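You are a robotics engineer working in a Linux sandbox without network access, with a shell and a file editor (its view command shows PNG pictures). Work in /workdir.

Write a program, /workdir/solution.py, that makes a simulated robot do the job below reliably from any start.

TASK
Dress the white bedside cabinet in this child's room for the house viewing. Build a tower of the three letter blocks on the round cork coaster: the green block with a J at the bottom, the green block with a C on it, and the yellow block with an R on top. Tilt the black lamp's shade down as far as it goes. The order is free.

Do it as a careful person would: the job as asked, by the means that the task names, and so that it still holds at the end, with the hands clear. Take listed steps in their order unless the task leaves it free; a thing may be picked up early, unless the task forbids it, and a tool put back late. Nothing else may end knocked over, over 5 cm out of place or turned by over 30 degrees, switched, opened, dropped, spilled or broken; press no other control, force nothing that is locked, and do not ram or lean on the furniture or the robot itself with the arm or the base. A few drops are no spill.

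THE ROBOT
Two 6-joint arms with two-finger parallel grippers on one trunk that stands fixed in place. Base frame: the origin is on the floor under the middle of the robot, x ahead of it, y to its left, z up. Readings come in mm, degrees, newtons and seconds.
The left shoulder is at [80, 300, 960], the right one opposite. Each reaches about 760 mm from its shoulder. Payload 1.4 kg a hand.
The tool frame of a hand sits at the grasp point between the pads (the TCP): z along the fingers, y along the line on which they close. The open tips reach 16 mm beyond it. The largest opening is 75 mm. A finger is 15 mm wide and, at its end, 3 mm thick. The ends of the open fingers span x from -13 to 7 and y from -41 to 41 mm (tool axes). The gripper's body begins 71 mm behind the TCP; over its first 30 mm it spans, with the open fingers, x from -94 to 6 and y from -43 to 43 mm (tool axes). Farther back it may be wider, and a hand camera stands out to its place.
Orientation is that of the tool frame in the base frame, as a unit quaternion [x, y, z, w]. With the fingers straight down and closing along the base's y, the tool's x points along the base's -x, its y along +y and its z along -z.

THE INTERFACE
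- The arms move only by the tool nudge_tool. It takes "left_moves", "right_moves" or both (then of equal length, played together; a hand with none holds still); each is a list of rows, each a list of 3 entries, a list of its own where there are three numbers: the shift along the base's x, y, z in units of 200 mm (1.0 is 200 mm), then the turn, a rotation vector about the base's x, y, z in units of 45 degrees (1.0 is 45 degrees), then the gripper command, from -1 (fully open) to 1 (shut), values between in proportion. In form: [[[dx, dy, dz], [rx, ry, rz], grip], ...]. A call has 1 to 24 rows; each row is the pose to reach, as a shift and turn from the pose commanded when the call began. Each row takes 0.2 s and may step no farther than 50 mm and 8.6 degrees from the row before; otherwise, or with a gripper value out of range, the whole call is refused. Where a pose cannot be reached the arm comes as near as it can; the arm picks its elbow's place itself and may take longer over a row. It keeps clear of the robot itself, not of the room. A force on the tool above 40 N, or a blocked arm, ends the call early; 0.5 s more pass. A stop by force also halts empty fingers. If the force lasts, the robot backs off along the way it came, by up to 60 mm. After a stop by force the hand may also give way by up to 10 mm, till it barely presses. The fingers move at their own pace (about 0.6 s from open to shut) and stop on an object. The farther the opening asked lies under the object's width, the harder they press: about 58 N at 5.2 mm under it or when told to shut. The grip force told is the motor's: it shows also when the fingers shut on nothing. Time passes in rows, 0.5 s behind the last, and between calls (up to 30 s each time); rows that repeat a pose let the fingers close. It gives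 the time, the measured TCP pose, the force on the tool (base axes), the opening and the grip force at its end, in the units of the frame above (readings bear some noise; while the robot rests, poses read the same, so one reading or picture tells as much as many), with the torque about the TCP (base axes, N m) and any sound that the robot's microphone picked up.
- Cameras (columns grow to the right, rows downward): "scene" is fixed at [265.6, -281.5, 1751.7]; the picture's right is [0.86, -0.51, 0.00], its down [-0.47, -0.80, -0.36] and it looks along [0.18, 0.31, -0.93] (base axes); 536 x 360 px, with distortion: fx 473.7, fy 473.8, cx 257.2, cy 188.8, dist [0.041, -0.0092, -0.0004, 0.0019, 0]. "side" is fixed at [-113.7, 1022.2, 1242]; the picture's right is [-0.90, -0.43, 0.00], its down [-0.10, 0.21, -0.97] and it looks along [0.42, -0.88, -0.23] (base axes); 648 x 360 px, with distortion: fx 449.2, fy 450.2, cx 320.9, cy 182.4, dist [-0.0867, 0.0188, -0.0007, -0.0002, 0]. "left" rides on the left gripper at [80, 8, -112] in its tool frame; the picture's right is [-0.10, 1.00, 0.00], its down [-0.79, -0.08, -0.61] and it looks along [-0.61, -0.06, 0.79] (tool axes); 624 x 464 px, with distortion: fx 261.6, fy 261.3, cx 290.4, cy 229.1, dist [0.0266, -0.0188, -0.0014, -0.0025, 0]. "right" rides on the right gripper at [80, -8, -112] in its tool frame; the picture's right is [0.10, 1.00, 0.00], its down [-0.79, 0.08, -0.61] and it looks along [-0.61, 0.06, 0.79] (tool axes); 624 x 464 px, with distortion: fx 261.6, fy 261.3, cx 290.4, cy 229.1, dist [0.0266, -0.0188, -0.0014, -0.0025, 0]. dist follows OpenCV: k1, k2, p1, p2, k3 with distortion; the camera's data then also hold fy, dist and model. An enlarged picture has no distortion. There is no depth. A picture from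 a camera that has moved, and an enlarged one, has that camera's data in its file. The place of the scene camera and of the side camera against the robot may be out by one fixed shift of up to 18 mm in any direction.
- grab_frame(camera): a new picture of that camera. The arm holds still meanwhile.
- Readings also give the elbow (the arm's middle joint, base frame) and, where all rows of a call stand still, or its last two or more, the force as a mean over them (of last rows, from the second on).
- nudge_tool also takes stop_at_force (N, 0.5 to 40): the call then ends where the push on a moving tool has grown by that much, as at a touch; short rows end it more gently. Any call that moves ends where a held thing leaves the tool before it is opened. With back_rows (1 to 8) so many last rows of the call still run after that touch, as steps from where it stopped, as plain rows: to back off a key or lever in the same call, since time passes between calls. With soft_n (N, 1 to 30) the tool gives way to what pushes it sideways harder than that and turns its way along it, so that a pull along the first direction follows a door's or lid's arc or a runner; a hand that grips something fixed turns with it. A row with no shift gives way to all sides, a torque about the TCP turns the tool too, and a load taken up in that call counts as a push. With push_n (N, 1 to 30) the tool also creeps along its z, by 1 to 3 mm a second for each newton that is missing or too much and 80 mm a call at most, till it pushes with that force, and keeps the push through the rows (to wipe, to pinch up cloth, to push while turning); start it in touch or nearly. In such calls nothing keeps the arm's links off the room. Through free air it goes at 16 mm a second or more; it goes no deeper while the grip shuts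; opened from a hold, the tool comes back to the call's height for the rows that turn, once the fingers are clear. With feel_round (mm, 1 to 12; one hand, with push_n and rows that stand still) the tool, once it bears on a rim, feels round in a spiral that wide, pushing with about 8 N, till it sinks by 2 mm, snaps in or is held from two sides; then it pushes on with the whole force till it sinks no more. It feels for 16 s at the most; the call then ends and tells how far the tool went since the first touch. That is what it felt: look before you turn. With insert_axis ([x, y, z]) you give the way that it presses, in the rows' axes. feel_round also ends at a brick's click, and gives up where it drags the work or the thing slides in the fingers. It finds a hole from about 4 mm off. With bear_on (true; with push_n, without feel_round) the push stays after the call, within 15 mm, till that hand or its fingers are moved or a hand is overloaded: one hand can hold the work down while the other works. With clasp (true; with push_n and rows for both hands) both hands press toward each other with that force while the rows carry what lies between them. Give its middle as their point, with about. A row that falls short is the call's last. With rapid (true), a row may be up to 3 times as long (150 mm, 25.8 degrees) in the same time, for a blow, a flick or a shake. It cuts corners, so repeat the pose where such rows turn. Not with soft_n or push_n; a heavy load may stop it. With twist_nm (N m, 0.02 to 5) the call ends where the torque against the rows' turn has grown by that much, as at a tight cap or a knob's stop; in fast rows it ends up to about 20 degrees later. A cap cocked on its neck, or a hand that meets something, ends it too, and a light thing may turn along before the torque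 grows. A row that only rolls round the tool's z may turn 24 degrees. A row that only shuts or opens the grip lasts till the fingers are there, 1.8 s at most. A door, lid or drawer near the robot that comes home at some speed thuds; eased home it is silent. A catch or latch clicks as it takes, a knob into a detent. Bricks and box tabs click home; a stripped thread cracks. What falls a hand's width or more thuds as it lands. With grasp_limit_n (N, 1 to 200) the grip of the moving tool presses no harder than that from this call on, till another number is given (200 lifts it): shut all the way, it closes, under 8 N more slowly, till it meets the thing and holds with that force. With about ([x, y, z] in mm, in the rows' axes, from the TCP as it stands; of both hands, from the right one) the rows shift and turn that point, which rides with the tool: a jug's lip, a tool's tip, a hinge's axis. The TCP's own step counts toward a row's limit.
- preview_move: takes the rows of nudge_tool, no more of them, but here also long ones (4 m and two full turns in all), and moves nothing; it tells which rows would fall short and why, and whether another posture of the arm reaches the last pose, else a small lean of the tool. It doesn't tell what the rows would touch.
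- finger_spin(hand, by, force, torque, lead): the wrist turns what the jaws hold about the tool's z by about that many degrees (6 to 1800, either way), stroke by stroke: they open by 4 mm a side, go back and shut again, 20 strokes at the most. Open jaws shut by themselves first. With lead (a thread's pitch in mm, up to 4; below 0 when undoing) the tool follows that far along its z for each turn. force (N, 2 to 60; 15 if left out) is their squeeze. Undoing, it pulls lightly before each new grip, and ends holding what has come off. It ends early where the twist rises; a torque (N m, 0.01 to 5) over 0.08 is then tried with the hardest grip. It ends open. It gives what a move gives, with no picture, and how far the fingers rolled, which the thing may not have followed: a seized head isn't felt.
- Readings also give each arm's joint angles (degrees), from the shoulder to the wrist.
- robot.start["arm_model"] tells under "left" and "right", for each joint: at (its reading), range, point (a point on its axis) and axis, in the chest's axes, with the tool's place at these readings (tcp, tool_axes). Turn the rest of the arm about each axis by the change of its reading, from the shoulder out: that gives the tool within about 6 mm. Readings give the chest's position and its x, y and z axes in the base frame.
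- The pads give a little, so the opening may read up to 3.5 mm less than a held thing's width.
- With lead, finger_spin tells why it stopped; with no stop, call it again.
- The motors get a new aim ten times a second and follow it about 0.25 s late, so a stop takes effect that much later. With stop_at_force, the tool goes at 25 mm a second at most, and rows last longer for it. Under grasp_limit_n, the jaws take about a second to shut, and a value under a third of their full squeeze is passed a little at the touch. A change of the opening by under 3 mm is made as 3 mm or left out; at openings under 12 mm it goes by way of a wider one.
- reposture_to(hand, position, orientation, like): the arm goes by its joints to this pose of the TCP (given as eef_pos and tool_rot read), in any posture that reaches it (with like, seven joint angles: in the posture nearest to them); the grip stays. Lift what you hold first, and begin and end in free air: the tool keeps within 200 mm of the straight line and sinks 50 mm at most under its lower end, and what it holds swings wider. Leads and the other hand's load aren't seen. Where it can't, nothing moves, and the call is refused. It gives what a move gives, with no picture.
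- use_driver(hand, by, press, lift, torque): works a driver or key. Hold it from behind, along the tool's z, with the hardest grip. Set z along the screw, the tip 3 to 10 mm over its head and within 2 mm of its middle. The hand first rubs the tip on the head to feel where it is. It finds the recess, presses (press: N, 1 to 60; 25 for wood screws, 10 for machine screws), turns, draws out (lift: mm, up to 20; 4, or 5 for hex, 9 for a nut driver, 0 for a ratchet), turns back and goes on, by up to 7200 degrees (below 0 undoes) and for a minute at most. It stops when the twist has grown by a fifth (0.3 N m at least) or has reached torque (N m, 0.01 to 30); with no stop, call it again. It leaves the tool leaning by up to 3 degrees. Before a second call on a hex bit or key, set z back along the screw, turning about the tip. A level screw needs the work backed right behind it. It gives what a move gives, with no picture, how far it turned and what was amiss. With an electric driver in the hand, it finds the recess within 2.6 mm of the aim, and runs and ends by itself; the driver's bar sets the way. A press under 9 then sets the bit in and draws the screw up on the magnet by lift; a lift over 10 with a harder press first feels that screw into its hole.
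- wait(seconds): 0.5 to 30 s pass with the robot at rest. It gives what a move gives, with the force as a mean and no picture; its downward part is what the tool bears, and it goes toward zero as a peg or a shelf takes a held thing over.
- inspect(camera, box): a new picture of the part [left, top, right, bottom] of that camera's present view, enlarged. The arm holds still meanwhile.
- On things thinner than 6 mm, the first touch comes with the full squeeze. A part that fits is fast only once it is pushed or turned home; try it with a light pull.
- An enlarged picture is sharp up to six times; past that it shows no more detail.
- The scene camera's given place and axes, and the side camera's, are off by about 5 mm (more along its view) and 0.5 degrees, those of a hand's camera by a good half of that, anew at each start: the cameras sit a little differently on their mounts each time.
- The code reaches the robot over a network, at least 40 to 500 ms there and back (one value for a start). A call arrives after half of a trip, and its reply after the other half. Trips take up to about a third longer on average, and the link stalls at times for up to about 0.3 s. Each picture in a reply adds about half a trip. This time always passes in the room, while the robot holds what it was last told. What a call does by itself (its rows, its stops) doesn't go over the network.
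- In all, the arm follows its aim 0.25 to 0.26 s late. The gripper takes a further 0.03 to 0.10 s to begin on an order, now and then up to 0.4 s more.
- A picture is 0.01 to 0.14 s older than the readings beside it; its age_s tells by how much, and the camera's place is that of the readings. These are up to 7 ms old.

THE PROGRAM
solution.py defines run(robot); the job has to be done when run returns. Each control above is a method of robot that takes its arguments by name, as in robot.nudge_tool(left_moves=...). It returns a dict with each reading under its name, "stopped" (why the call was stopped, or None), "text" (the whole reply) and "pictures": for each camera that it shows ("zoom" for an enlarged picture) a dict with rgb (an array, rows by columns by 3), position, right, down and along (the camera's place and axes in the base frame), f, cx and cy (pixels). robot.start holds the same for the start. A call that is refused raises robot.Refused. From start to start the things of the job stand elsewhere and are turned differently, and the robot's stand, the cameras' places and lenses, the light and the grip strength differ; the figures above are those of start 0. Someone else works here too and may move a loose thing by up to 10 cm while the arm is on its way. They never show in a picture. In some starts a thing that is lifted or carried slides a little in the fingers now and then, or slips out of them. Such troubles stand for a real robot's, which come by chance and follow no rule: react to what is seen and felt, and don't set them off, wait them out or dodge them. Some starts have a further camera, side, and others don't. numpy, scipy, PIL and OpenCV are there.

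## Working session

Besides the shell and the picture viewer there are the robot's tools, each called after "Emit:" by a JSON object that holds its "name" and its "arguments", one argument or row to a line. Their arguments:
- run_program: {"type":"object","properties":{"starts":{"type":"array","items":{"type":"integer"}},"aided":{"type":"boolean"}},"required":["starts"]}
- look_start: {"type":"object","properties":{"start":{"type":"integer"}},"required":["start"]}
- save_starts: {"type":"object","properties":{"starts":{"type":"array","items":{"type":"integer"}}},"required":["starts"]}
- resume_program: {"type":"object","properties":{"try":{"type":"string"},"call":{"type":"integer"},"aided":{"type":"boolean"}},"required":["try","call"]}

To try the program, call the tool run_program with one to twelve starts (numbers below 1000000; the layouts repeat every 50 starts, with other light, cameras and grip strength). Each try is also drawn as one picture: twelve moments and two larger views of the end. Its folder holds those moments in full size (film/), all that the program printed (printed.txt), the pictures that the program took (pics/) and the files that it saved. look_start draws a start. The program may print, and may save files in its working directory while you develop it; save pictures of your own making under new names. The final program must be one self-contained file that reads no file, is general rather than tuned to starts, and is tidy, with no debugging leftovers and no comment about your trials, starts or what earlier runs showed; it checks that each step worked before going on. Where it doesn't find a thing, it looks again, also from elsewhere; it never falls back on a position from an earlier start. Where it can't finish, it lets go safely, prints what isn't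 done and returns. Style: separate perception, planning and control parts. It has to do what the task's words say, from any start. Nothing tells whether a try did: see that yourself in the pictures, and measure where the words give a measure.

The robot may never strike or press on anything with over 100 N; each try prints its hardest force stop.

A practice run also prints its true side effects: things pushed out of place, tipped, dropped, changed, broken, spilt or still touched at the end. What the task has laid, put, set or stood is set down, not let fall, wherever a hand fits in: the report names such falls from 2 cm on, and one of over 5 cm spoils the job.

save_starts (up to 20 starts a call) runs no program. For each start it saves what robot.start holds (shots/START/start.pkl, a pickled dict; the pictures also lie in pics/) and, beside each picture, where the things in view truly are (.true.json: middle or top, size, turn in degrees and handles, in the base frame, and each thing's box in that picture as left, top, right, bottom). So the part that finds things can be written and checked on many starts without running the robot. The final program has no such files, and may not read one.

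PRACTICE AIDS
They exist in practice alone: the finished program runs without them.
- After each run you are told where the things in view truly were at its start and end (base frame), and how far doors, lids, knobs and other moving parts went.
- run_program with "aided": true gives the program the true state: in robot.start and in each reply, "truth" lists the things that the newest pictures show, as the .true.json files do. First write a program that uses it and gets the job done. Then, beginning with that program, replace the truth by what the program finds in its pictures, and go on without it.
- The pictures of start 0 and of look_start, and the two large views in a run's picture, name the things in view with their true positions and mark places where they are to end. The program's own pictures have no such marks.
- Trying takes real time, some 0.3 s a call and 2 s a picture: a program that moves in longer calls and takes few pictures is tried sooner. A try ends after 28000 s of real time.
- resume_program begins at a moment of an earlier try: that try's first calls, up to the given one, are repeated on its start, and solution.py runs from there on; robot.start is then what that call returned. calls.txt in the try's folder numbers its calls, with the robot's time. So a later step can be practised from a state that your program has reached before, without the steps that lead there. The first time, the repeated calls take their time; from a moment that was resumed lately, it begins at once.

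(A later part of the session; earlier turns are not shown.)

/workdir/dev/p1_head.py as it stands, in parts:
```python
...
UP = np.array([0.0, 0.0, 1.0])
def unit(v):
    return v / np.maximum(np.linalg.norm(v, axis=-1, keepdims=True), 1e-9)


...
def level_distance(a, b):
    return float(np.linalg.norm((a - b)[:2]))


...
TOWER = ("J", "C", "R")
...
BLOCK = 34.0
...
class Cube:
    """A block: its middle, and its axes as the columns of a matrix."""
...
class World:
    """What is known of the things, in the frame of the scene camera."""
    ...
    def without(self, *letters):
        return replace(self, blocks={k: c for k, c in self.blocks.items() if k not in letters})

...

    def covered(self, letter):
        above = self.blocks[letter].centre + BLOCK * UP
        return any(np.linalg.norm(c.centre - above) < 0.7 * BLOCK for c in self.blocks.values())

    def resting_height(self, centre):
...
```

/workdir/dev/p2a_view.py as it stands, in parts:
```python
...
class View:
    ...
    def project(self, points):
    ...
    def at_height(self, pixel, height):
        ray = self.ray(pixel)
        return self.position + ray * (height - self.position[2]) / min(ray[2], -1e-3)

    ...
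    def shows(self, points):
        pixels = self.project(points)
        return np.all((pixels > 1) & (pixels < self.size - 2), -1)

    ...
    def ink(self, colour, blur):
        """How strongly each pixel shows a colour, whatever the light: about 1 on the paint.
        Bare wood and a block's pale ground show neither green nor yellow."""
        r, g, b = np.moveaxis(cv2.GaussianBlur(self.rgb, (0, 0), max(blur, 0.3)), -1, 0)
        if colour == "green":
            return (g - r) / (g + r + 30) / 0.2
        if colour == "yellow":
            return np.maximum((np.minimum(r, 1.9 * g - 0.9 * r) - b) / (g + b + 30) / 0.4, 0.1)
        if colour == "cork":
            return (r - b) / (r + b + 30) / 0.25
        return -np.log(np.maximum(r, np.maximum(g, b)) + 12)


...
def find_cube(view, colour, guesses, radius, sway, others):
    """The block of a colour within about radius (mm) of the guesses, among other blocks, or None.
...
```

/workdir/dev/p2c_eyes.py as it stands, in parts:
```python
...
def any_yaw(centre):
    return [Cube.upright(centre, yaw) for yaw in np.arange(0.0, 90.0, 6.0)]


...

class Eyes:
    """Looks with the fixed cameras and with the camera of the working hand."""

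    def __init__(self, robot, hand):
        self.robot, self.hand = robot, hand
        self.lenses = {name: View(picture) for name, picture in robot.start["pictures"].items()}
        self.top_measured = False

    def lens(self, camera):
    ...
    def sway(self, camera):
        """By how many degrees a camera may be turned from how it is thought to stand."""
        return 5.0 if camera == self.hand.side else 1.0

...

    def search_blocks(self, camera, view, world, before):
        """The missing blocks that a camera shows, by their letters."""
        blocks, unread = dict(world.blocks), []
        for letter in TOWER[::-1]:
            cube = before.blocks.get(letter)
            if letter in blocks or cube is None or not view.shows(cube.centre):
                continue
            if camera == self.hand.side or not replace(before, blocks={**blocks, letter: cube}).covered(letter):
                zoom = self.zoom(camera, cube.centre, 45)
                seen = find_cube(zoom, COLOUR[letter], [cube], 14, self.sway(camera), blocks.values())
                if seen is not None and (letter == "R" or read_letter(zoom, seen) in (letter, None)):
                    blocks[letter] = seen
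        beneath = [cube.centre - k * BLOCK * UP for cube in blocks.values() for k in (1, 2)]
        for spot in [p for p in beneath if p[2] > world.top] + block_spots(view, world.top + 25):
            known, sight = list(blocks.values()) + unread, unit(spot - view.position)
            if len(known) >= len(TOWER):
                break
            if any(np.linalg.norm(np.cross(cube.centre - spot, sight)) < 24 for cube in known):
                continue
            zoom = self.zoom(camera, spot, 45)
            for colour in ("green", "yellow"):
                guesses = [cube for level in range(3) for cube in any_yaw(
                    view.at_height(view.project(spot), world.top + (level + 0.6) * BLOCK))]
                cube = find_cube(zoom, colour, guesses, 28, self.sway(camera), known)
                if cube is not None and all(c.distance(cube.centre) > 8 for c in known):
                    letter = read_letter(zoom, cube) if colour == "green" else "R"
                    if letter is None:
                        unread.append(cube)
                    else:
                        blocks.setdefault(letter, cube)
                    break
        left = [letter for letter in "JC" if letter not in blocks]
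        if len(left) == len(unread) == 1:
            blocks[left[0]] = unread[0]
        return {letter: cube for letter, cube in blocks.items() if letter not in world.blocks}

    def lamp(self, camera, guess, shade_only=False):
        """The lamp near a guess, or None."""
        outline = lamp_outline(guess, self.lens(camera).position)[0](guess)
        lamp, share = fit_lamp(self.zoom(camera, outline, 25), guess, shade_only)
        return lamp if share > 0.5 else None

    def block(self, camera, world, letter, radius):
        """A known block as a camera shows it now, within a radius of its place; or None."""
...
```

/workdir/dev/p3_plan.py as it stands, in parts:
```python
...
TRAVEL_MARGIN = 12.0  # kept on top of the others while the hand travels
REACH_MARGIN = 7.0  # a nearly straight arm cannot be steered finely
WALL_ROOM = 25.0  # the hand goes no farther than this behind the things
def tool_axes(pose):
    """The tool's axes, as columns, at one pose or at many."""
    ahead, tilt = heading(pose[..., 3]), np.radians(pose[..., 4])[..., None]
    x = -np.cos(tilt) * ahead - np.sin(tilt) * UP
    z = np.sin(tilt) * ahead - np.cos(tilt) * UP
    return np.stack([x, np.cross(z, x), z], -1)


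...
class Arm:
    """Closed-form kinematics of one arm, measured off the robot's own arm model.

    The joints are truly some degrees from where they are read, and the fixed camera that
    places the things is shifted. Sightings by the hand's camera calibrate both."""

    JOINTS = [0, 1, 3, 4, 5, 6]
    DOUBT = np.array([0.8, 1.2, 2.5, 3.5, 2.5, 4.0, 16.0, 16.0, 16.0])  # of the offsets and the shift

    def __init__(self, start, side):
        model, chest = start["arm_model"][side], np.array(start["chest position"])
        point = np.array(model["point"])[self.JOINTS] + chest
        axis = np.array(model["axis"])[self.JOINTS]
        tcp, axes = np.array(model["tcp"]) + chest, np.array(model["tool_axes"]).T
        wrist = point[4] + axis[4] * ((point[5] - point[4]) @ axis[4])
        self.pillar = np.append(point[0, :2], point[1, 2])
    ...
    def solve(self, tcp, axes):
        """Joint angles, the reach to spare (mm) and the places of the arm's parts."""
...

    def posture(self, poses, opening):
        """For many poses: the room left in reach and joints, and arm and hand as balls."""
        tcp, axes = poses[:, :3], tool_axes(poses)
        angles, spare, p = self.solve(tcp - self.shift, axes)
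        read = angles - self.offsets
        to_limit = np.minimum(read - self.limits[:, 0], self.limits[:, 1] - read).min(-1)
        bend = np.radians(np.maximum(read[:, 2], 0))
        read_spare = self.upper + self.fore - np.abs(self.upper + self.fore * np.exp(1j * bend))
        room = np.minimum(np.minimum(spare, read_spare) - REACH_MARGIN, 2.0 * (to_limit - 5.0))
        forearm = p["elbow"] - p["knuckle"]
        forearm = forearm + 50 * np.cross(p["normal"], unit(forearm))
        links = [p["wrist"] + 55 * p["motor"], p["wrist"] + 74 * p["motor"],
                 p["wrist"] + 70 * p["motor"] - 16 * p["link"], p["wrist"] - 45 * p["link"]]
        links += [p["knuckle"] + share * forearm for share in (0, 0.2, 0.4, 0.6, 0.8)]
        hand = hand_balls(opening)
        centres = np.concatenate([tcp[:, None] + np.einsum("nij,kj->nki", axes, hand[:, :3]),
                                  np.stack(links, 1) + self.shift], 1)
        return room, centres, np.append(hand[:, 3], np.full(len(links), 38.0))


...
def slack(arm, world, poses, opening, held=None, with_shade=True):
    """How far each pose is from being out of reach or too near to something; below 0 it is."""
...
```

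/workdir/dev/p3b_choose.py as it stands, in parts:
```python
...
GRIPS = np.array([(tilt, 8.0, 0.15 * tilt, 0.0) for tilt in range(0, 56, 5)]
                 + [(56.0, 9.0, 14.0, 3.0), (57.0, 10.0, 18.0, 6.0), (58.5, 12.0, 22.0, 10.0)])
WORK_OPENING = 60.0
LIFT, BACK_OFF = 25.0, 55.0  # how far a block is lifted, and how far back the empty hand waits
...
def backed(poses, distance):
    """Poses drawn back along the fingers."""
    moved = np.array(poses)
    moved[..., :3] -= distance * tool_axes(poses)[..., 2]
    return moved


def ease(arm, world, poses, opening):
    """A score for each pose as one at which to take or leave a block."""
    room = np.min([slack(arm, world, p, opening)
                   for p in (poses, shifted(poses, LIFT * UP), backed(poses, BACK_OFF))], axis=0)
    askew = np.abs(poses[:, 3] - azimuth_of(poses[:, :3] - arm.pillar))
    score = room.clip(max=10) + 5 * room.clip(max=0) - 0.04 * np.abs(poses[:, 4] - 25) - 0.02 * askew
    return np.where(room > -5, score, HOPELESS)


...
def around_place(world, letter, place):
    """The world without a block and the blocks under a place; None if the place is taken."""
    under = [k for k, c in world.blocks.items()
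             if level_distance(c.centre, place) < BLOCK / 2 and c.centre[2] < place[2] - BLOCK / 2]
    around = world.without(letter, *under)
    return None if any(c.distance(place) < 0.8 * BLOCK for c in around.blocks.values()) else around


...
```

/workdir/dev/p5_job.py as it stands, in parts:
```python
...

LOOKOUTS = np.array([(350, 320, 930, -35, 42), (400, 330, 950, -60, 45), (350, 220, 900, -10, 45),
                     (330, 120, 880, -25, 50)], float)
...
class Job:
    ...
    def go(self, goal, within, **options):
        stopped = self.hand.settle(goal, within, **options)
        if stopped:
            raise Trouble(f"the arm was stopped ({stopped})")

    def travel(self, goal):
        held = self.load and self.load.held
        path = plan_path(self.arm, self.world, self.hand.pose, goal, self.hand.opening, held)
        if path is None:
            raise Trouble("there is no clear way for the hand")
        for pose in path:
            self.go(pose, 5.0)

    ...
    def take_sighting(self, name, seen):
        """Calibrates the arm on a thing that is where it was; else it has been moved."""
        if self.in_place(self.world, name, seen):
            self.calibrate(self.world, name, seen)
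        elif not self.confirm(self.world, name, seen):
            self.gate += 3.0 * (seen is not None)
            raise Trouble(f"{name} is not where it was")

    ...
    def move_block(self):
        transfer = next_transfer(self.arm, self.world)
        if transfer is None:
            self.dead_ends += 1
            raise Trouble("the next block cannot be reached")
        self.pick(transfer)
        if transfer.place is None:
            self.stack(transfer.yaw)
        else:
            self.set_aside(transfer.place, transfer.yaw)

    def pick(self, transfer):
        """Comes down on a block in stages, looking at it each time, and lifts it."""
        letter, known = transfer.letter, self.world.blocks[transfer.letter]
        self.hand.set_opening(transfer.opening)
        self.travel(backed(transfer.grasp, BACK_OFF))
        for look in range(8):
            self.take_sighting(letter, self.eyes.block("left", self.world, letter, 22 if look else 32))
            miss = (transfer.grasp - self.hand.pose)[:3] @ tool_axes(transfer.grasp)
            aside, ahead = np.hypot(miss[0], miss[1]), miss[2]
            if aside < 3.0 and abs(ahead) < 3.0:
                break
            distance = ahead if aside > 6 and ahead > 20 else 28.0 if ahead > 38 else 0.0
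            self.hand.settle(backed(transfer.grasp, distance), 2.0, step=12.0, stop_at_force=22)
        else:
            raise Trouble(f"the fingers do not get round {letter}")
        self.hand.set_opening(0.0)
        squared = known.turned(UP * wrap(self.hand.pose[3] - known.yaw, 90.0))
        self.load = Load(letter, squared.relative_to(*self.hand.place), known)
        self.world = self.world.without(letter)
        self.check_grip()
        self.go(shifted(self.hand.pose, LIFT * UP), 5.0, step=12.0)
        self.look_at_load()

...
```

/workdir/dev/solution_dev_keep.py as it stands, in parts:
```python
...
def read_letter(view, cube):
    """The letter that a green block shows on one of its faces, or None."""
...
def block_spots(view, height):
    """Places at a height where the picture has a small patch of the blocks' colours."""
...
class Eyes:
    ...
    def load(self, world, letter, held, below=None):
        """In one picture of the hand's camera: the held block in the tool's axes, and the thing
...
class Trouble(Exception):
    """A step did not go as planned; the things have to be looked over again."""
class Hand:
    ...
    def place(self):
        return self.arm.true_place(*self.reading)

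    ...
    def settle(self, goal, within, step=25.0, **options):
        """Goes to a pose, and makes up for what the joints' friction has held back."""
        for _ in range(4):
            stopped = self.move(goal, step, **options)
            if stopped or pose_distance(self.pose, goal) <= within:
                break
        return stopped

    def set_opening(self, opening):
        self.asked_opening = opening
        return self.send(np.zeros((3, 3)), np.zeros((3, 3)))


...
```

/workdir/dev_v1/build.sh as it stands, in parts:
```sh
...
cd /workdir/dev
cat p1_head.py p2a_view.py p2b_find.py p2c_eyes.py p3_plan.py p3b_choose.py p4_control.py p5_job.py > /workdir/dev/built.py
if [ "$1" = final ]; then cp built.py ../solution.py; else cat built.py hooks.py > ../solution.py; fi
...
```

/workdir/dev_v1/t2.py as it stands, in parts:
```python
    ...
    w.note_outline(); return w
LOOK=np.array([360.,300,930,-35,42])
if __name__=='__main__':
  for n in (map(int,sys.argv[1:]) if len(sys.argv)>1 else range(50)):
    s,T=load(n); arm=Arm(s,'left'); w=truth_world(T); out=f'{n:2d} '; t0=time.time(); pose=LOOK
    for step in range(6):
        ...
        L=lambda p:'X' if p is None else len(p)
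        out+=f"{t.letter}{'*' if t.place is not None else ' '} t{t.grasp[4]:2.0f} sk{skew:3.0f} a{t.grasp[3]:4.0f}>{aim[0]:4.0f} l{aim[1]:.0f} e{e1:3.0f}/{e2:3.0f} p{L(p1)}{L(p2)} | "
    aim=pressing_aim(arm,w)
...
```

```bash
cd /workdir/dev; python - <<'E'
import pickle,glob,numpy as np
for d in sorted(glob.glob('/workdir/runs/01[34]_*')):
    M,st=pickle.load(open(d+'/moves.pkl','rb'))
    q=np.array([r['left_joint angles'][3] for k,r in M]); z=np.array([r['left_eef_pos'][2] for k,r in M]); o=np.array([r['left_opening'] for k,r in M])
    sh=(z>940)&(o<5); held=(o>25)&(o<40)
    print(d[-11:],'shade',q[sh].min() if sh.any() else None,'held',q[held].min(),'open',q[o>45].min(),'max',q.max())
E
```

```text
013_start10 shade 55.9 held 83.8 open 84.4 max 138.3
013_start11 shade 56.7 held 62.7 open 66.7 max 135.9
013_start16 shade None held 36.1 open 36.6 max 133.4
013_start17 shade 54.6 held 96.9 open 99.4 max 144.1
/013_start2 shade 47.5 held 84.1 open 84.5 max 136.0
/013_start3 shade 46.3 held 83.9 open 85.1 max 152.9
013_start39 shade 59.9 held 66.3 open 67.3 max 134.4
/013_start5 shade 57.1 held 74.0 open 72.7 max 144.9
/013_start6 shade 46.8 held 62.5 open 63.0 max 134.5
/013_start7 shade 43.7 held 99.6 open 101.2 max 158.4
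/013_start8 shade 59.0 held 46.3 open 69.0 max 140.6
/013_start9 shade 56.0 held 42.7 open 47.9 max 137.8
014_start16 shade 52.8 held 45.0 open 19.1 max 134.2
014_start18 shade 51.3 held 68.9 open 69.8 max 147.1
014_start19 shade 42.8 held 46.7 open 50.4 max 134.9
014_start20 shade 55.9 held 38.8 open 42.4 max 137.7
014_start21 shade 54.7 held 66.0 open 66.4 max 134.1
014_start22 shade 44.5 held 73.6 open 76.7 max 133.7
014_start24 shade 60.6 held 76.4 open 78.6 max 145.2
014_start25 shade 52.7 held 52.6 open 55.2 max 136.1
014_start26 shade 53.8 held 67.1 open 68.9 max 136.3
014_start29 shade 44.3 held 73.9 open 73.7 max 133.3
/014_start3 shade 63.7 held 106.7 open 107.0 max 153.2
/014_start8 shade 60.1 held 62.4 open 67.0 max 140.0
```

```bash
cd /workdir/dev; cp -r /workdir/dev /workdir/dev_v2; python - <<'E'
import re
def sub(f,a,b):
    s=open(f).read(); assert s.count(a)==1,(f,a,s.count(a)); open(f,'w').write(s.replace(a,b))
# world
sub('p1_head.py','''    def covered(self, letter):
        above = self.blocks[letter].centre + BLOCK * UP
        return any(np.linalg.norm(c.centre - above) < 0.7 * BLOCK for c in self.blocks.values())
''','''    def under(self, place):
        """The letters of the blocks that bear a block with its middle at a place."""
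        return [letter for letter, cube in self.blocks.items()
                if level_distance(cube.centre, place) < 0.7 * BLOCK < place[2] - cube.centre[2]]

    def covered(self, letter):
        return any(letter in self.under(cube.centre) for cube in self.blocks.values())
''')
sub('p3b_choose.py','''    under = [k for k, c in world.blocks.items()
             if level_distance(c.centre, place) < BLOCK / 2 and c.centre[2] < place[2] - BLOCK / 2]
    around = world.without(letter, *under)
''','''    around = world.without(letter, *world.under(place))
''')
sub('p2a_view.py','np.minimum(r, 1.9 * g - 0.9 * r)','np.minimum(2 * r - g, 1.9 * g - 0.9 * r)')
s=open('p2c_eyes.py').read()
a=s.index('    def search_blocks'); b=s.index('    def lamp(self')
s=s[:a]+'''    def search_blocks(self, camera, view, world, before):
        """The missing blocks that a camera shows, by their letters."""
        blocks, unread = dict(world.blocks), []
        for letter in TOWER[::-1]:
            old = before.blocks.get(letter)
            if letter in blocks or old is None or not view.shows(old.centre):
                continue
            if camera == self.hand.side or not before.without(*blocks).covered(letter):
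                cube = self.block(camera, World(blocks={**blocks, letter: old}), letter, 14)
                if cube is not None and as_high(cube, old):
                    blocks = with_bearers(before, letter, cube) | blocks
        for spot in block_spots(view, world.top + 25):
            known, sight = list(blocks.values()) + unread, unit(spot - view.position)
            if len(known) < len(TOWER) and all(
                    np.linalg.norm(np.cross(cube.centre - spot, sight)) > 24 for cube in known):
                letter, cube = self.block_at(camera, view, world.top, spot, known)
                if letter is not None:
                    blocks = with_bearers(before, letter, cube) | blocks
                elif cube is not None:
                    unread.append(cube)
        left = [letter for letter in "JC" if letter not in blocks]
        if len(left) == len(unread) == 1:
            blocks[left[0]] = unread[0]
        return {letter: cube for letter, cube in blocks.items() if letter not in world.blocks}

    def block_at(self, camera, view, top, spot, known):
        """The letter and the pose of a new block behind a spot in a view; each may be None."""
        zoom = self.zoom(camera, spot, 45)
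        guesses = [cube for level in range(len(TOWER))
                   for cube in any_yaw(view.at_height(view.project(spot), top + (level + 0.6) * BLOCK))]
        for colour in ("green", "yellow"):
            cube = find_cube(zoom, colour, guesses, 28, self.sway(camera), known)
            if cube is not None and all(other.distance(cube.centre) > 8 for other in known):
                return read_letter(zoom, cube) if colour == "green" else "R", cube
        return None, None

'''+s[b:]
s=s.replace('''class Eyes:''','''def as_high(cube, other):
    return abs(cube.centre[2] - other.centre[2]) < BLOCK / 2


def with_bearers(before, letter, cube):
    """A sighted block by its letter. If it is as high as before, the same blocks still bear it."""
    blocks, old = {letter: cube}, before.blocks.get(letter)
    for name in before.under(old.centre) if old is not None and as_high(cube, old) else ():
        bearer = before.blocks[name]
        blocks[name] = Cube(bearer.centre + cube.centre - old.centre, bearer.axes)
    return blocks


class Eyes:''')
open('p2c_eyes.py','w').write(s)
sub('p3_plan.py','[0.8, 1.2, 2.5, 3.5, 2.5, 4.0, 16.0, 16.0, 16.0]','[0.8, 0.5, 1.0, 4.0, 4.0, 3.0, 25.0, 25.0, 25.0]')
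sub('p3_plan.py','REACH_MARGIN = 7.0','REACH_MARGIN = 14.0')
sub('p3_plan.py','''    def posture(self, poses, opening):
        """For many poses: the room left in reach and joints, and arm and hand as balls."""
        tcp, axes = poses[:, :3], tool_axes(poses)
        angles, spare, p = self.solve(tcp - self.shift, axes)
        read = angles - self.offsets
        to_limit = np.minimum(read - self.limits[:, 0], self.limits[:, 1] - read).min(-1)
        bend = np.radians(np.maximum(read[:, 2], 0))
        read_spare = self.upper + self.fore - np.abs(self.upper + self.fore * np.exp(1j * bend))
        room = np.minimum(np.minimum(spare, read_spare) - REACH_MARGIN, 2.0 * (to_limit - 5.0))
''','''    def spare_reach(self, poses):
        return self.solve(poses[:, :3] - self.shift, tool_axes(poses))[1]

    def posture(self, poses, opening):
        """For many poses: the room left in reach and joints, and arm and hand as balls."""
        tcp, axes = poses[:, :3], tool_axes(poses)
        angles, spare, p = self.solve(tcp - self.shift, axes)
        read = angles - self.offsets
        to_limit = np.minimum(read - self.limits[:, 0], self.limits[:, 1] - read).min(-1)
        room = np.minimum(spare - REACH_MARGIN, 2.0 * (to_limit - 5.0))
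''')
sub('p3b_choose.py','''    score = room.clip(max=10) + 5 * room.clip(max=0) - 0.04 * np.abs(poses[:, 4] - 25) - 0.02 * askew
''','''    score = (room.clip(max=10) + 5 * room.clip(max=0) + 0.1 * (arm.spare_reach(poses) - 55).clip(max=0)
             - 0.04 * np.abs(poses[:, 4] - 25) - 0.02 * askew)
''')
sub('p3b_choose.py','(58.5, 12.0, 22.0, 10.0)])','(58.5, 12.0, 22.0, 10.0),\n                    (61.0, 18.0, 23.0, 16.0)])')
sub('p5_job.py','(350, 320, 930, -35, 42)','(360, 320, 930, -35, 50)')
sub('p5_job.py','''        self.pick(transfer)
        if transfer.place is None:''','''        if not self.reach_round(transfer):
            return
        self.lift(transfer.letter)
        if transfer.place is None:''')
s=open('p5_job.py').read()
a=s.index('    def pick('); b=s.index('        self.hand.set_opening(0.0)\n        squared')
s=s[:a]+'''    def reach_round(self, transfer):
        """Brings the fingers round a block in stages, looking at it each time.
        Gives False if the looks show the grasp to be so tight that it is better planned anew."""
        letter, grasp = transfer.letter, transfer.grasp

        def room():
            return slack(self.arm, self.world.without(letter), grasp, transfer.opening)[0]

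        least_room = min(room() - 4.0, 0.0)
        self.hand.set_opening(transfer.opening)
        self.travel(backed(grasp, BACK_OFF))
        for look in range(8):
            self.take_sighting(letter, self.eyes.block("left", self.world, letter, 22 if look else 32))
            miss = (grasp - self.hand.pose)[:3] @ tool_axes(grasp)
            aside, ahead = np.hypot(miss[0], miss[1]), miss[2]
            if aside < 3.0 and abs(ahead) < 3.0:
                return True
            if room() < least_room:
                self.go(backed(grasp, BACK_OFF), 6.0, step=12.0)
                return False
            distance = ahead if aside > 6 and ahead > 20 else 28.0 if ahead > 38 else 0.0
            self.hand.settle(backed(grasp, distance), 2.0, step=12.0, stop_at_force=22)
        raise Trouble(f"the fingers do not get round {letter}")

    def lift(self, letter):
        """Shuts the fingers on the block between them and lifts it."""
        known = self.world.blocks[letter]
'''+s[b:]
open('p5_job.py','w').write(s)
s=open('t2.py').read()
s=s.replace("arm=Arm(s,'left'); w=","arm=Arm(s,'left'); arm.shift=np.array([-float(os.environ.get('D',0)),0,0]); w=").replace("e{e1:3.0f}/{e2:3.0f}","e{e1:3.0f}/{e2:3.0f} s{arm.spare_reach(t.grasp[None])[0]:3.0f}/{arm.spare_reach(r[None])[0]:3.0f}").replace("930,-35,42","930,-35,50").replace("360.,300","360.,320")
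open('t2.py','w').write(s)
E
python --version; ./build.sh dev; (D=0 python t2.py > /tmp/a0.txt & D=20 python t2.py > /tmp/a20.txt; wait); cut -c1-215 /tmp/a20.txt
```

```text
Python 3.13.15
1800 ../solution.py
 0 J  t25 sk  0 a  -2> -30 l0 e 10/ 10 s183/ 51 p11 | C  t30 sk  0 a -46> -30 l0 e  9/ 10 s 79/ 70 p12 | R  t35 sk  0 a -35> -30 l0 e  9/ 10 s 63/ 86 p22 |  [-72.  84.] 2 1.7
 1 J  t40 sk  0 a   0> -30 l0 e  9/  9 s237/ 54 p11 | C  t45 sk  0 a -17> -30 l0 e  9/  9 s 75/ 72 p12 | R  t45 sk  0 a -46> -30 l0 e  9/  9 s156/ 69 p12 |  [-72.  84.] 3 1.5
 2 J  t40 sk  0 a  -9> -40 l0 e  9/  9 s191/ 71 p11 | C  t55 sk  0 a  38> -40 l0 e  8/  8 s 70/122 p22 | R  t50 sk  0 a -80> -40 l0 e  8/  9 s158/103 p12 |  [-82.  84.] 3 1.5
 3 J  t50 sk  0 a  17> -50 l0 e  8/  9 s292/142 p11 | C  t50 sk  0 a -23> -50 l0 e  9/  9 s128/143 p11 | R  t50 sk  0 a -83> -50 l0 e  8/  9 s189/140 p12 |  [-82.  76.] 3 1.3
 4 J  t25 sk  0 a  41> -25 l0 e  9/ 10 s 90/ 65 p11 | C  t30 sk -0 a   0> -25 l0 e 10/ 10 s 71/ 83 p12 | R  t50 sk  0 a  -8> -25 l0 e  8/  9 s 58/160 p22 |  [-52.  84.] 2 1.3
 5 J  t25 sk  0 a -39> -35 l0 e 10/ 10 s207/129 p11 | C  t55 sk -0 a -41> -35 l0 e  8/  9 s101/244 p11 | R  t25 sk  0 a  -9> -35 l0 e  9/ 10 s 64/118 p23 |  [-72.  84.] 2 1.4
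 6 J  t45 sk  0 a  19> -35 l0 e  8/  9 s201/ 54 p11 | C  t50 sk -0 a  13> -35 l0 e  9/  9 s103/ 72 p11 | R  t50 sk  0 a  -7> -35 l0 e  8/  9 s100/ 70 p12 |  [-52.  84.] 2 1.4
 7 J  t40 sk  0 a -23> -55 l0 e  9/  9 s275/ 91 p11 | C  t40 sk  0 a -25> -55 l0 e  9/  9 s126/ 89 p12 | R  t45 sk  0 a -49> -55 l0 e  9/  9 s145/102 p22 |  [-82.  84.] 2 1.4
 8 J  t25 sk  0 a   4> -30 l0 e 10/ 10 s155/ 82 p11 | C  t35 sk -0 a -17> -30 l0 e  9/ 10 s 56/122 p12 | R  t40 sk -0 a  13> -30 l0 e  8/  9 s 61/137 p22 |  [-72.  84.] 2 1.4
 9 J  t40 sk -0 a -32> -25 l0 e  9/  9 s235/ 67 p11 | C  t45 sk  0 a  28> -25 l0 e  8/  9 s 58/ 85 p22 | R  t40 sk  0 a -74> -25 l0 e  9/  9 s146/ 62 p12 |  [-52.  84.] 2 1.3
10 J  t25 sk  0 a -19> -25 l0 e 10/ 10 s207/ 72 p11 | C  t50 sk  0 a -25> -25 l0 e  9/  9 s 73/171 p22 | R  t40 sk  0 a -39> -25 l0 e  9/  9 s119/128 p22 |  [-72.  84.] 2 1.4
11 J  t30 sk  0 a  23> -35 l0 e  9/ 10 s181/ 74 p11 | C  t30 sk  0 a  -5> -35 l0 e 10/ 10 s 88/ 71 p12 | R  t30 sk  0 a -91> -35 l0 e  9/ 10 s101/ 65 p22 |  [-62.  84.] 2 1.3
12 J  t50 sk -0 a -16> -25 l0 e  9/  9 s114/ 60 p11 | C  t56 sk-24 a   6> -25 l0 e  2/  9 s 21/ 86 p22 | R  t50 sk -0 a -10> -25 l0 e  8/  9 s120/ 58 p12 |  [-52.  84.] 3 1.4
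13 J  t25 sk  0 a  24> -30 l0 e  9/ 10 s 65/ 93 p11 | C  t56 sk-16 a  -6> -30 l0 e  2/  9 s 21/217 p11 | R  t35 sk  0 a  -9> -30 l0 e  9/ 10 s 59/127 p22 |  [-52.  84.] 2 1.2
14 J  t40 sk  0 a -43> -35 l0 e  9/  9 s167/ 51 p11 | C  t55 sk  0 a -44> -35 l0 e  4/  9 s 36/104 p12 | R  t45 sk  0 a -65> -35 l0 e  9/  9 s129/ 66 p12 |  [-62.  84.] 2 1.3
15 J  t25 sk  0 a   1> -15 l0 e 10/ 10 s198/ 77 p11 | C  t56 sk  0 a -60> -15 l0 e -1/  9 s 19/201 p22 | R  t40 sk  0 a -11> -15 l0 e  9/  9 s 55/132 p22 |  [-52.  84.] 2 1.3
16 J  t40 sk  0 a  -3> -25 l0 e  9/  9 s150/ 65 p11 | C  t58 sk  0 a -30> -25 l0 e -3/  9 s 20/142 p22 | R  t55 sk  0 a -55> -25 l0 e  8/  9 s 61/117 p22 |  [-52.  84.] 2 1.3
17 J  t25 sk  0 a -56> -25 l0 e  9/ 10 s260/120 p11 | C  t55 sk  0 a -36> -25 l0 e  8/  9 s157/235 p11 | R  t25 sk  0 a -24> -25 l0 e 10/ 10 s220/109 p12 |  [-82.  76.] 2 1.2
18 J  t30 sk -0 a  28> -30 l0 e  9/ 10 s209/ 85 p11 | C  t30 sk  0 a  -9> -30 l0 e 10/ 10 s 92/ 82 p11 | R  t40 sk -0 a  13> -30 l0 e  8/  9 s 59/119 p22 |  [-82.  84.] 2 1.4
19 J  t40 sk  0 a -38> -30 l0 e  9/  9 s176/ 59 p11 | C  t55 sk  0 a  -4> -30 l0 e  6/  9 s 33/112 p22 | R  t40 sk  0 a -70> -30 l0 e  9/  9 s 73/ 54 p12 |  [-62.  84.] 2 1.4
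20 J  t50 sk  0 a -37> -35 l0 e  9/  9 s166/ 62 p12 | C  t50 sk  0 a   1> -35 l0 e  9/  9 s 95/ 62 p12 | R  t55 sk  0 a -25> -35 l0 e  8/  9 s155/ 78 p12 |  [-52.  84.] 2 1.3
21 J  t35 sk  0 a -50> -40 l0 e  9/  9 s152/ 78 p11 | C  t55 sk  0 a   8> -40 l0 e  8/  9 s 59/150 p22 | R  t35 sk  0 a -27> -40 l0 e  9/  9 s170/ 70 p12 |  [-72.  84.] 2 1.3
22 J  t25 sk  0 a  10> -35 l0 e  9/ 10 s162/ 57 p12 | C  t25 sk  0 a  -2> -35 l0 e 10/ 10 s101/ 54 p12 | R  t30 sk  0 a   0> -35 l0 e  9/ 10 s120/ 70 p12 |  [-62.  84.] 2 1.3
23 J  t45 sk  0 a   1> -65 l0 e  9/  8 s166/ 61 p11 | C  t55 sk  0 a  19> -65 l0 e  8/  8 s 59/ 88 p12 | R  t55 sk  0 a -73> -65 l0 e  8/  8 s177/ 86 p12 |  [-82.  84.] 2 1.3
24 J  t25 sk  0 a -55> -30 l0 e  9/ 10 s 61/126 p11 | C  t55 sk  0 a -44> -30 l0 e  6/  9 s111/241 p11 | R  t25 sk  0 a -31> -30 l0 e 10/ 10 s150/115 p12 |  [-82.  76.] 2 1.3
25 J  t30 sk -0 a -32> -30 l0 e 10/ 10 s164/ 53 p11 | C  t55 sk  0 a -36> -30 l0 e  8/  9 s 51/147 p22 | R  t35 sk  0 a -24> -30 l0 e  9/ 10 s 57/ 67 p12 |  [-62.  84.] 2 1.4
26 J  t25 sk -0 a -66> -35 l0 e  9/ 10 s174/171 p11 | C  t30 sk -0 a -17> -35 l0 e 10/ 10 s113/188 p12 | R  t30 sk  0 a -36> -35 l0 e  9/ 10 s 62/181 p32 |  [-82.  76.] 2 1.4
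27 J  t50 sk  0 a -18> -35 l0 e  9/  9 s175/ 61 p11 | C  t55 sk  0 a -47> -35 l0 e  7/  9 s 46/ 78 p22 | R  t55 sk  0 a -66> -35 l0 e  8/  9 s107/ 77 p12 |  [-52.  84.] 2 1.3
28 J  t55 sk  0 a -53> -25 l0 e  8/  8 s241/ 50 p11 | C  t55 sk  0 a -19> -25 l0 e  9/  8 s 63/ 51 p11 | R  t55 sk -0 a -53> -25 l0 e  9/  8 s 98/ 50 p12 |  [-42.  84.] 3 1.3
29 J  t40 sk -0 a   9> -30 l0 e  9/  9 s199/ 64 p11 | C  t50 sk  0 a -27> -30 l0 e  9/  9 s105/100 p11 | R  t40 sk -0 a -32> -30 l0 e  9/  9 s121/ 58 p12 |  [-72.  84.] 2 1.3
30 J  t35 sk  0 a -60> -30 l0 e  9/ 10 s 95/ 62 p11 | C  t55 sk  0 a -24> -30 l0 e  8/  9 s 50/135 p22 | R  t45 sk  0 a -25> -30 l0 e  9/  9 s 61/ 96 p23 |  [-62.  84.] 2 1.4
31 J  t35 sk  0 a -64> -35 l0 e  9/ 10 s193/ 58 p11 | C  t40 sk  0 a -56> -35 l0 e  9/  9 s 67/ 77 p11 | R  t45 sk  0 a -62> -35 l0 e  9/  9 s 64/ 93 p22 |  [-62.  84.] 2 1.4
32 J  t45 sk  0 a -59> -45 l0 e  8/  9 s130/ 93 p11 | C  t45 sk  0 a -14> -45 l0 e  9/  9 s 76/ 93 p11 | R  t50 sk  0 a -47> -45 l0 e  9/  9 s202/108 p12 |  [-72.  84.] 2 1.2
33 J  t35 sk -0 a -46> -25 l0 e  9/ 10 s142/ 69 p11 | C  t56 sk  8 a -47> -25 l0 e  5/  9 s 34/151 p22 | R  t35 sk  0 a -34> -25 l0 e  9/ 10 s145/ 62 p12 |  [-72.  84.] 2 1.3
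34 J  t50 sk  0 a -34> -40 l0 e  9/  9 s131/ 99 p11 | C  t56 sk -8 a  11> -40 l0 e  4/  9 s 26/125 p21 | R  t50 sk  0 a -21> -40 l0 e  8/  9 s 63/ 97 p12 |  [-62.  84.] 2 1.2
35 J  t30 sk -0 a   9> -20 l0 e 10/ 10 s170/ 67 p11 | C  t40 sk  0 a   8> -20 l0 e  9/  9 s 86/106 p12 | R  t30 sk  0 a -43> -20 l0 e 10/ 10 s137/ 59 p32 |  [-82.  84.] 2 1.4
36 J  t30 sk  0 a -19> -35 l0 e 10/ 10 s 70/ 84 p11 | C  t58 sk-24 a  -3> -35 l0 e -3/  9 s 20/201 p22 | R  t30 sk  0 a -51> -35 l0 e 10/ 10 s 57/ 75 p23 |  [-42.  84.] 2 1.2
37 J  t40 sk  0 a -25> -20 l0 e  9/  9 s234/ 57 p11 | C  t40 sk  0 a -12> -20 l0 e  9/  9 s 73/ 56 p11 | R  t40 sk -0 a -48> -20 l0 e  9/  9 s146/ 52 p22 |  [-82.  84.] 3 1.5
38 J  t50 sk  0 a -61> -30 l0 e  8/  9 s142/ 55 p11 | C  t56 sk -8 a  18> -30 l0 e  4/  9 s 23/ 81 p22 | R  t55 sk -0 a -63> -30 l0 e  8/  9 s113/ 71 p12 |  [-52.  84.] 2 1.3
39 J  t25 sk  0 a  -8> -20 l0 e 10/ 10 s139/ 90 p11 | C  t45 sk -8 a   8> -20 l0 e  9/  9 s 63/170 p12 | R  t40 sk -0 a  29> -20 l0 e  8/  9 s 83/146 p23 |  [-82.  84.] 2 1.5
40 J  t25 sk  0 a -31> -30 l0 e 10/ 10 s130/107 p11 | C  t40 sk -8 a  14> -30 l0 e -3/  9 s 17/167 p12 | R  t30 sk  0 a   8> -30 l0 e  9/ 10 s 62/118 p22 |  [-72.  84.] 2 1.4
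41 J  t25 sk -0 a -61> -30 l0 e  9/ 10 s194/ 68 p11 | C  t55 sk  0 a -33> -30 l0 e  8/  9 s153/183 p11 | R  t40 sk  0 a -60> -30 l0 e  9/  9 s165/124 p12 |  [-82.  76.] 2 1.2
42 J  t35 sk  0 a  16> -40 l0 e  9/  9 s149/ 91 p11 | C  t40 sk  0 a  -2> -40 l0 e  9/  9 s102/109 p11 | R  t35 sk  0 a -63> -40 l0 e  9/  9 s137/ 84 p23 |  [-82.  76.] 3 1.3
43 J  t45 sk  0 a -25> -45 l0 e  9/  9 s277/ 86 p11 | C  t55 sk  0 a  26> -45 l0 e  7/  9 s 56/120 p22 | R  t50 sk  0 a -55> -45 l0 e  9/  9 s155/101 p12 |  [-72.  84.] 2 1.3
44 J  t45 sk  0 a  12> -45 l0 e  9/  9 s224/ 85 p11 | C  t45 sk  0 a -23> -45 l0 e  9/  9 s134/ 84 p12 | R  t50 sk  0 a -24> -45 l0 e  9/  9 s135/ 99 p12 |  [-72.  84.] 2 1.3
45 J  t45 sk  0 a   7> -20 l0 e  9/  9 s119/ 68 p12 | C  t55 sk -0 a -35> -20 l0 e  8/  9 s 63/103 p12 | R  t45 sk -0 a  13> -20 l0 e  8/  9 s103/ 64 p23 |  [-82.  84.] 3 1.6
46 J  t55 sk  0 a -53> -35 l0 e  8/  8 s196/ 47 p11 | C  t55 sk  0 a -16> -35 l0 e  7/  8 s 36/ 48 p11 | R  t55 sk  0 a -10> -35 l0 e  8/  8 s 76/ 47 p12 |  [-42.  84.] 3 1.3
47 J  t25 sk  0 a  -4> -35 l0 e 10/ 10 s259/ 89 p11 | C  t30 sk -0 a  -7> -35 l0 e 10/ 10 s104/107 p12 | R  t25 sk  0 a -48> -35 l0 e 10/ 10 s132/ 80 p12 |  [-82.  84.] 2 1.3
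48 J  t40 sk -0 a -31> -30 l0 e  9/  9 s229/ 57 p11 | C  t40 sk  0 a -14> -30 l0 e  9/  9 s 89/ 56 p12 | R  t40 sk  0 a -29> -30 l0 e  9/  9 s107/ 52 p12 |  [-62.  84.] 2 1.3
49 J  t25 sk -0 a -59> -30 l0 e  9/ 10 s135/143 p11 | C  t40 sk  0 a  -3> -30 l0 e  9/  9 s 83/203 p11 | R  t25 sk  0 a -19> -30 l0 e  9/ 10 s100/132 p33 |  [-82.  76.] 2 1.4
```

```bash
cd /workdir; ls; ls dev runs; wc -l dev/p*.py solution.py; cat dev/build.sh
```

```text
__pycache__
dev
dev_v1
dev_v2
pics
runs
shots
solution.py
start0
view
dev:
__pycache__
build.sh
built.py
cat.sh
common.py
f1.py
hooks.py
mini.py
p1_head.py
p2a_view.py
p2b_find.py
p2c_eyes.py
p3_plan.py
p3b_choose.py
p4_control.py
p5_job.py
s1.py
s10.py
s11.py
s12.py
s13.py
s14.py
s15.py
s2.py
s3.py
s4.py
s5.py
s6.py
s7.py
s8.py
s9.py
show.py
solution_dev_keep.py
sum.py
t1.py
t10.py
t11.py
t2.py
t3.py
t4.py
t5.py
t6.py
t7.py
t8.py
t9.py

runs:
013_start10
013_start11
013_start16
013_start17
013_start2
013_start3
013_start39
013_start5
013_start6
013_start7
013_start8
013_start9
014_start16
014_start18
014_start19
014_start20
014_start21
014_start22
014_start24
014_start25
014_start26
014_start29
014_start3
014_start8
   228 dev/p1_head.py
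   206 dev/p2a_view.py
   223 dev/p2b_find.py
   193 dev/p2c_eyes.py
   234 dev/p3_plan.py
   206 dev/p3b_choose.py
    91 dev/p4_control.py
   332 dev/p5_job.py
  1800 solution.py
  3513 total
#!/bin/bash
# build.sh final | dev
cd /workdir/dev
cat p1_head.py p2a_view.py p2b_find.py p2c_eyes.py p3_plan.py p3b_choose.py p4_control.py p5_job.py > /workdir/dev/built.py
if [ "$1" = final ]; then cp built.py ../solution.py; else cat built.py hooks.py > ../solution.py; fi
python -m py_compile ../solution.py && wc -l ../solution.py
```

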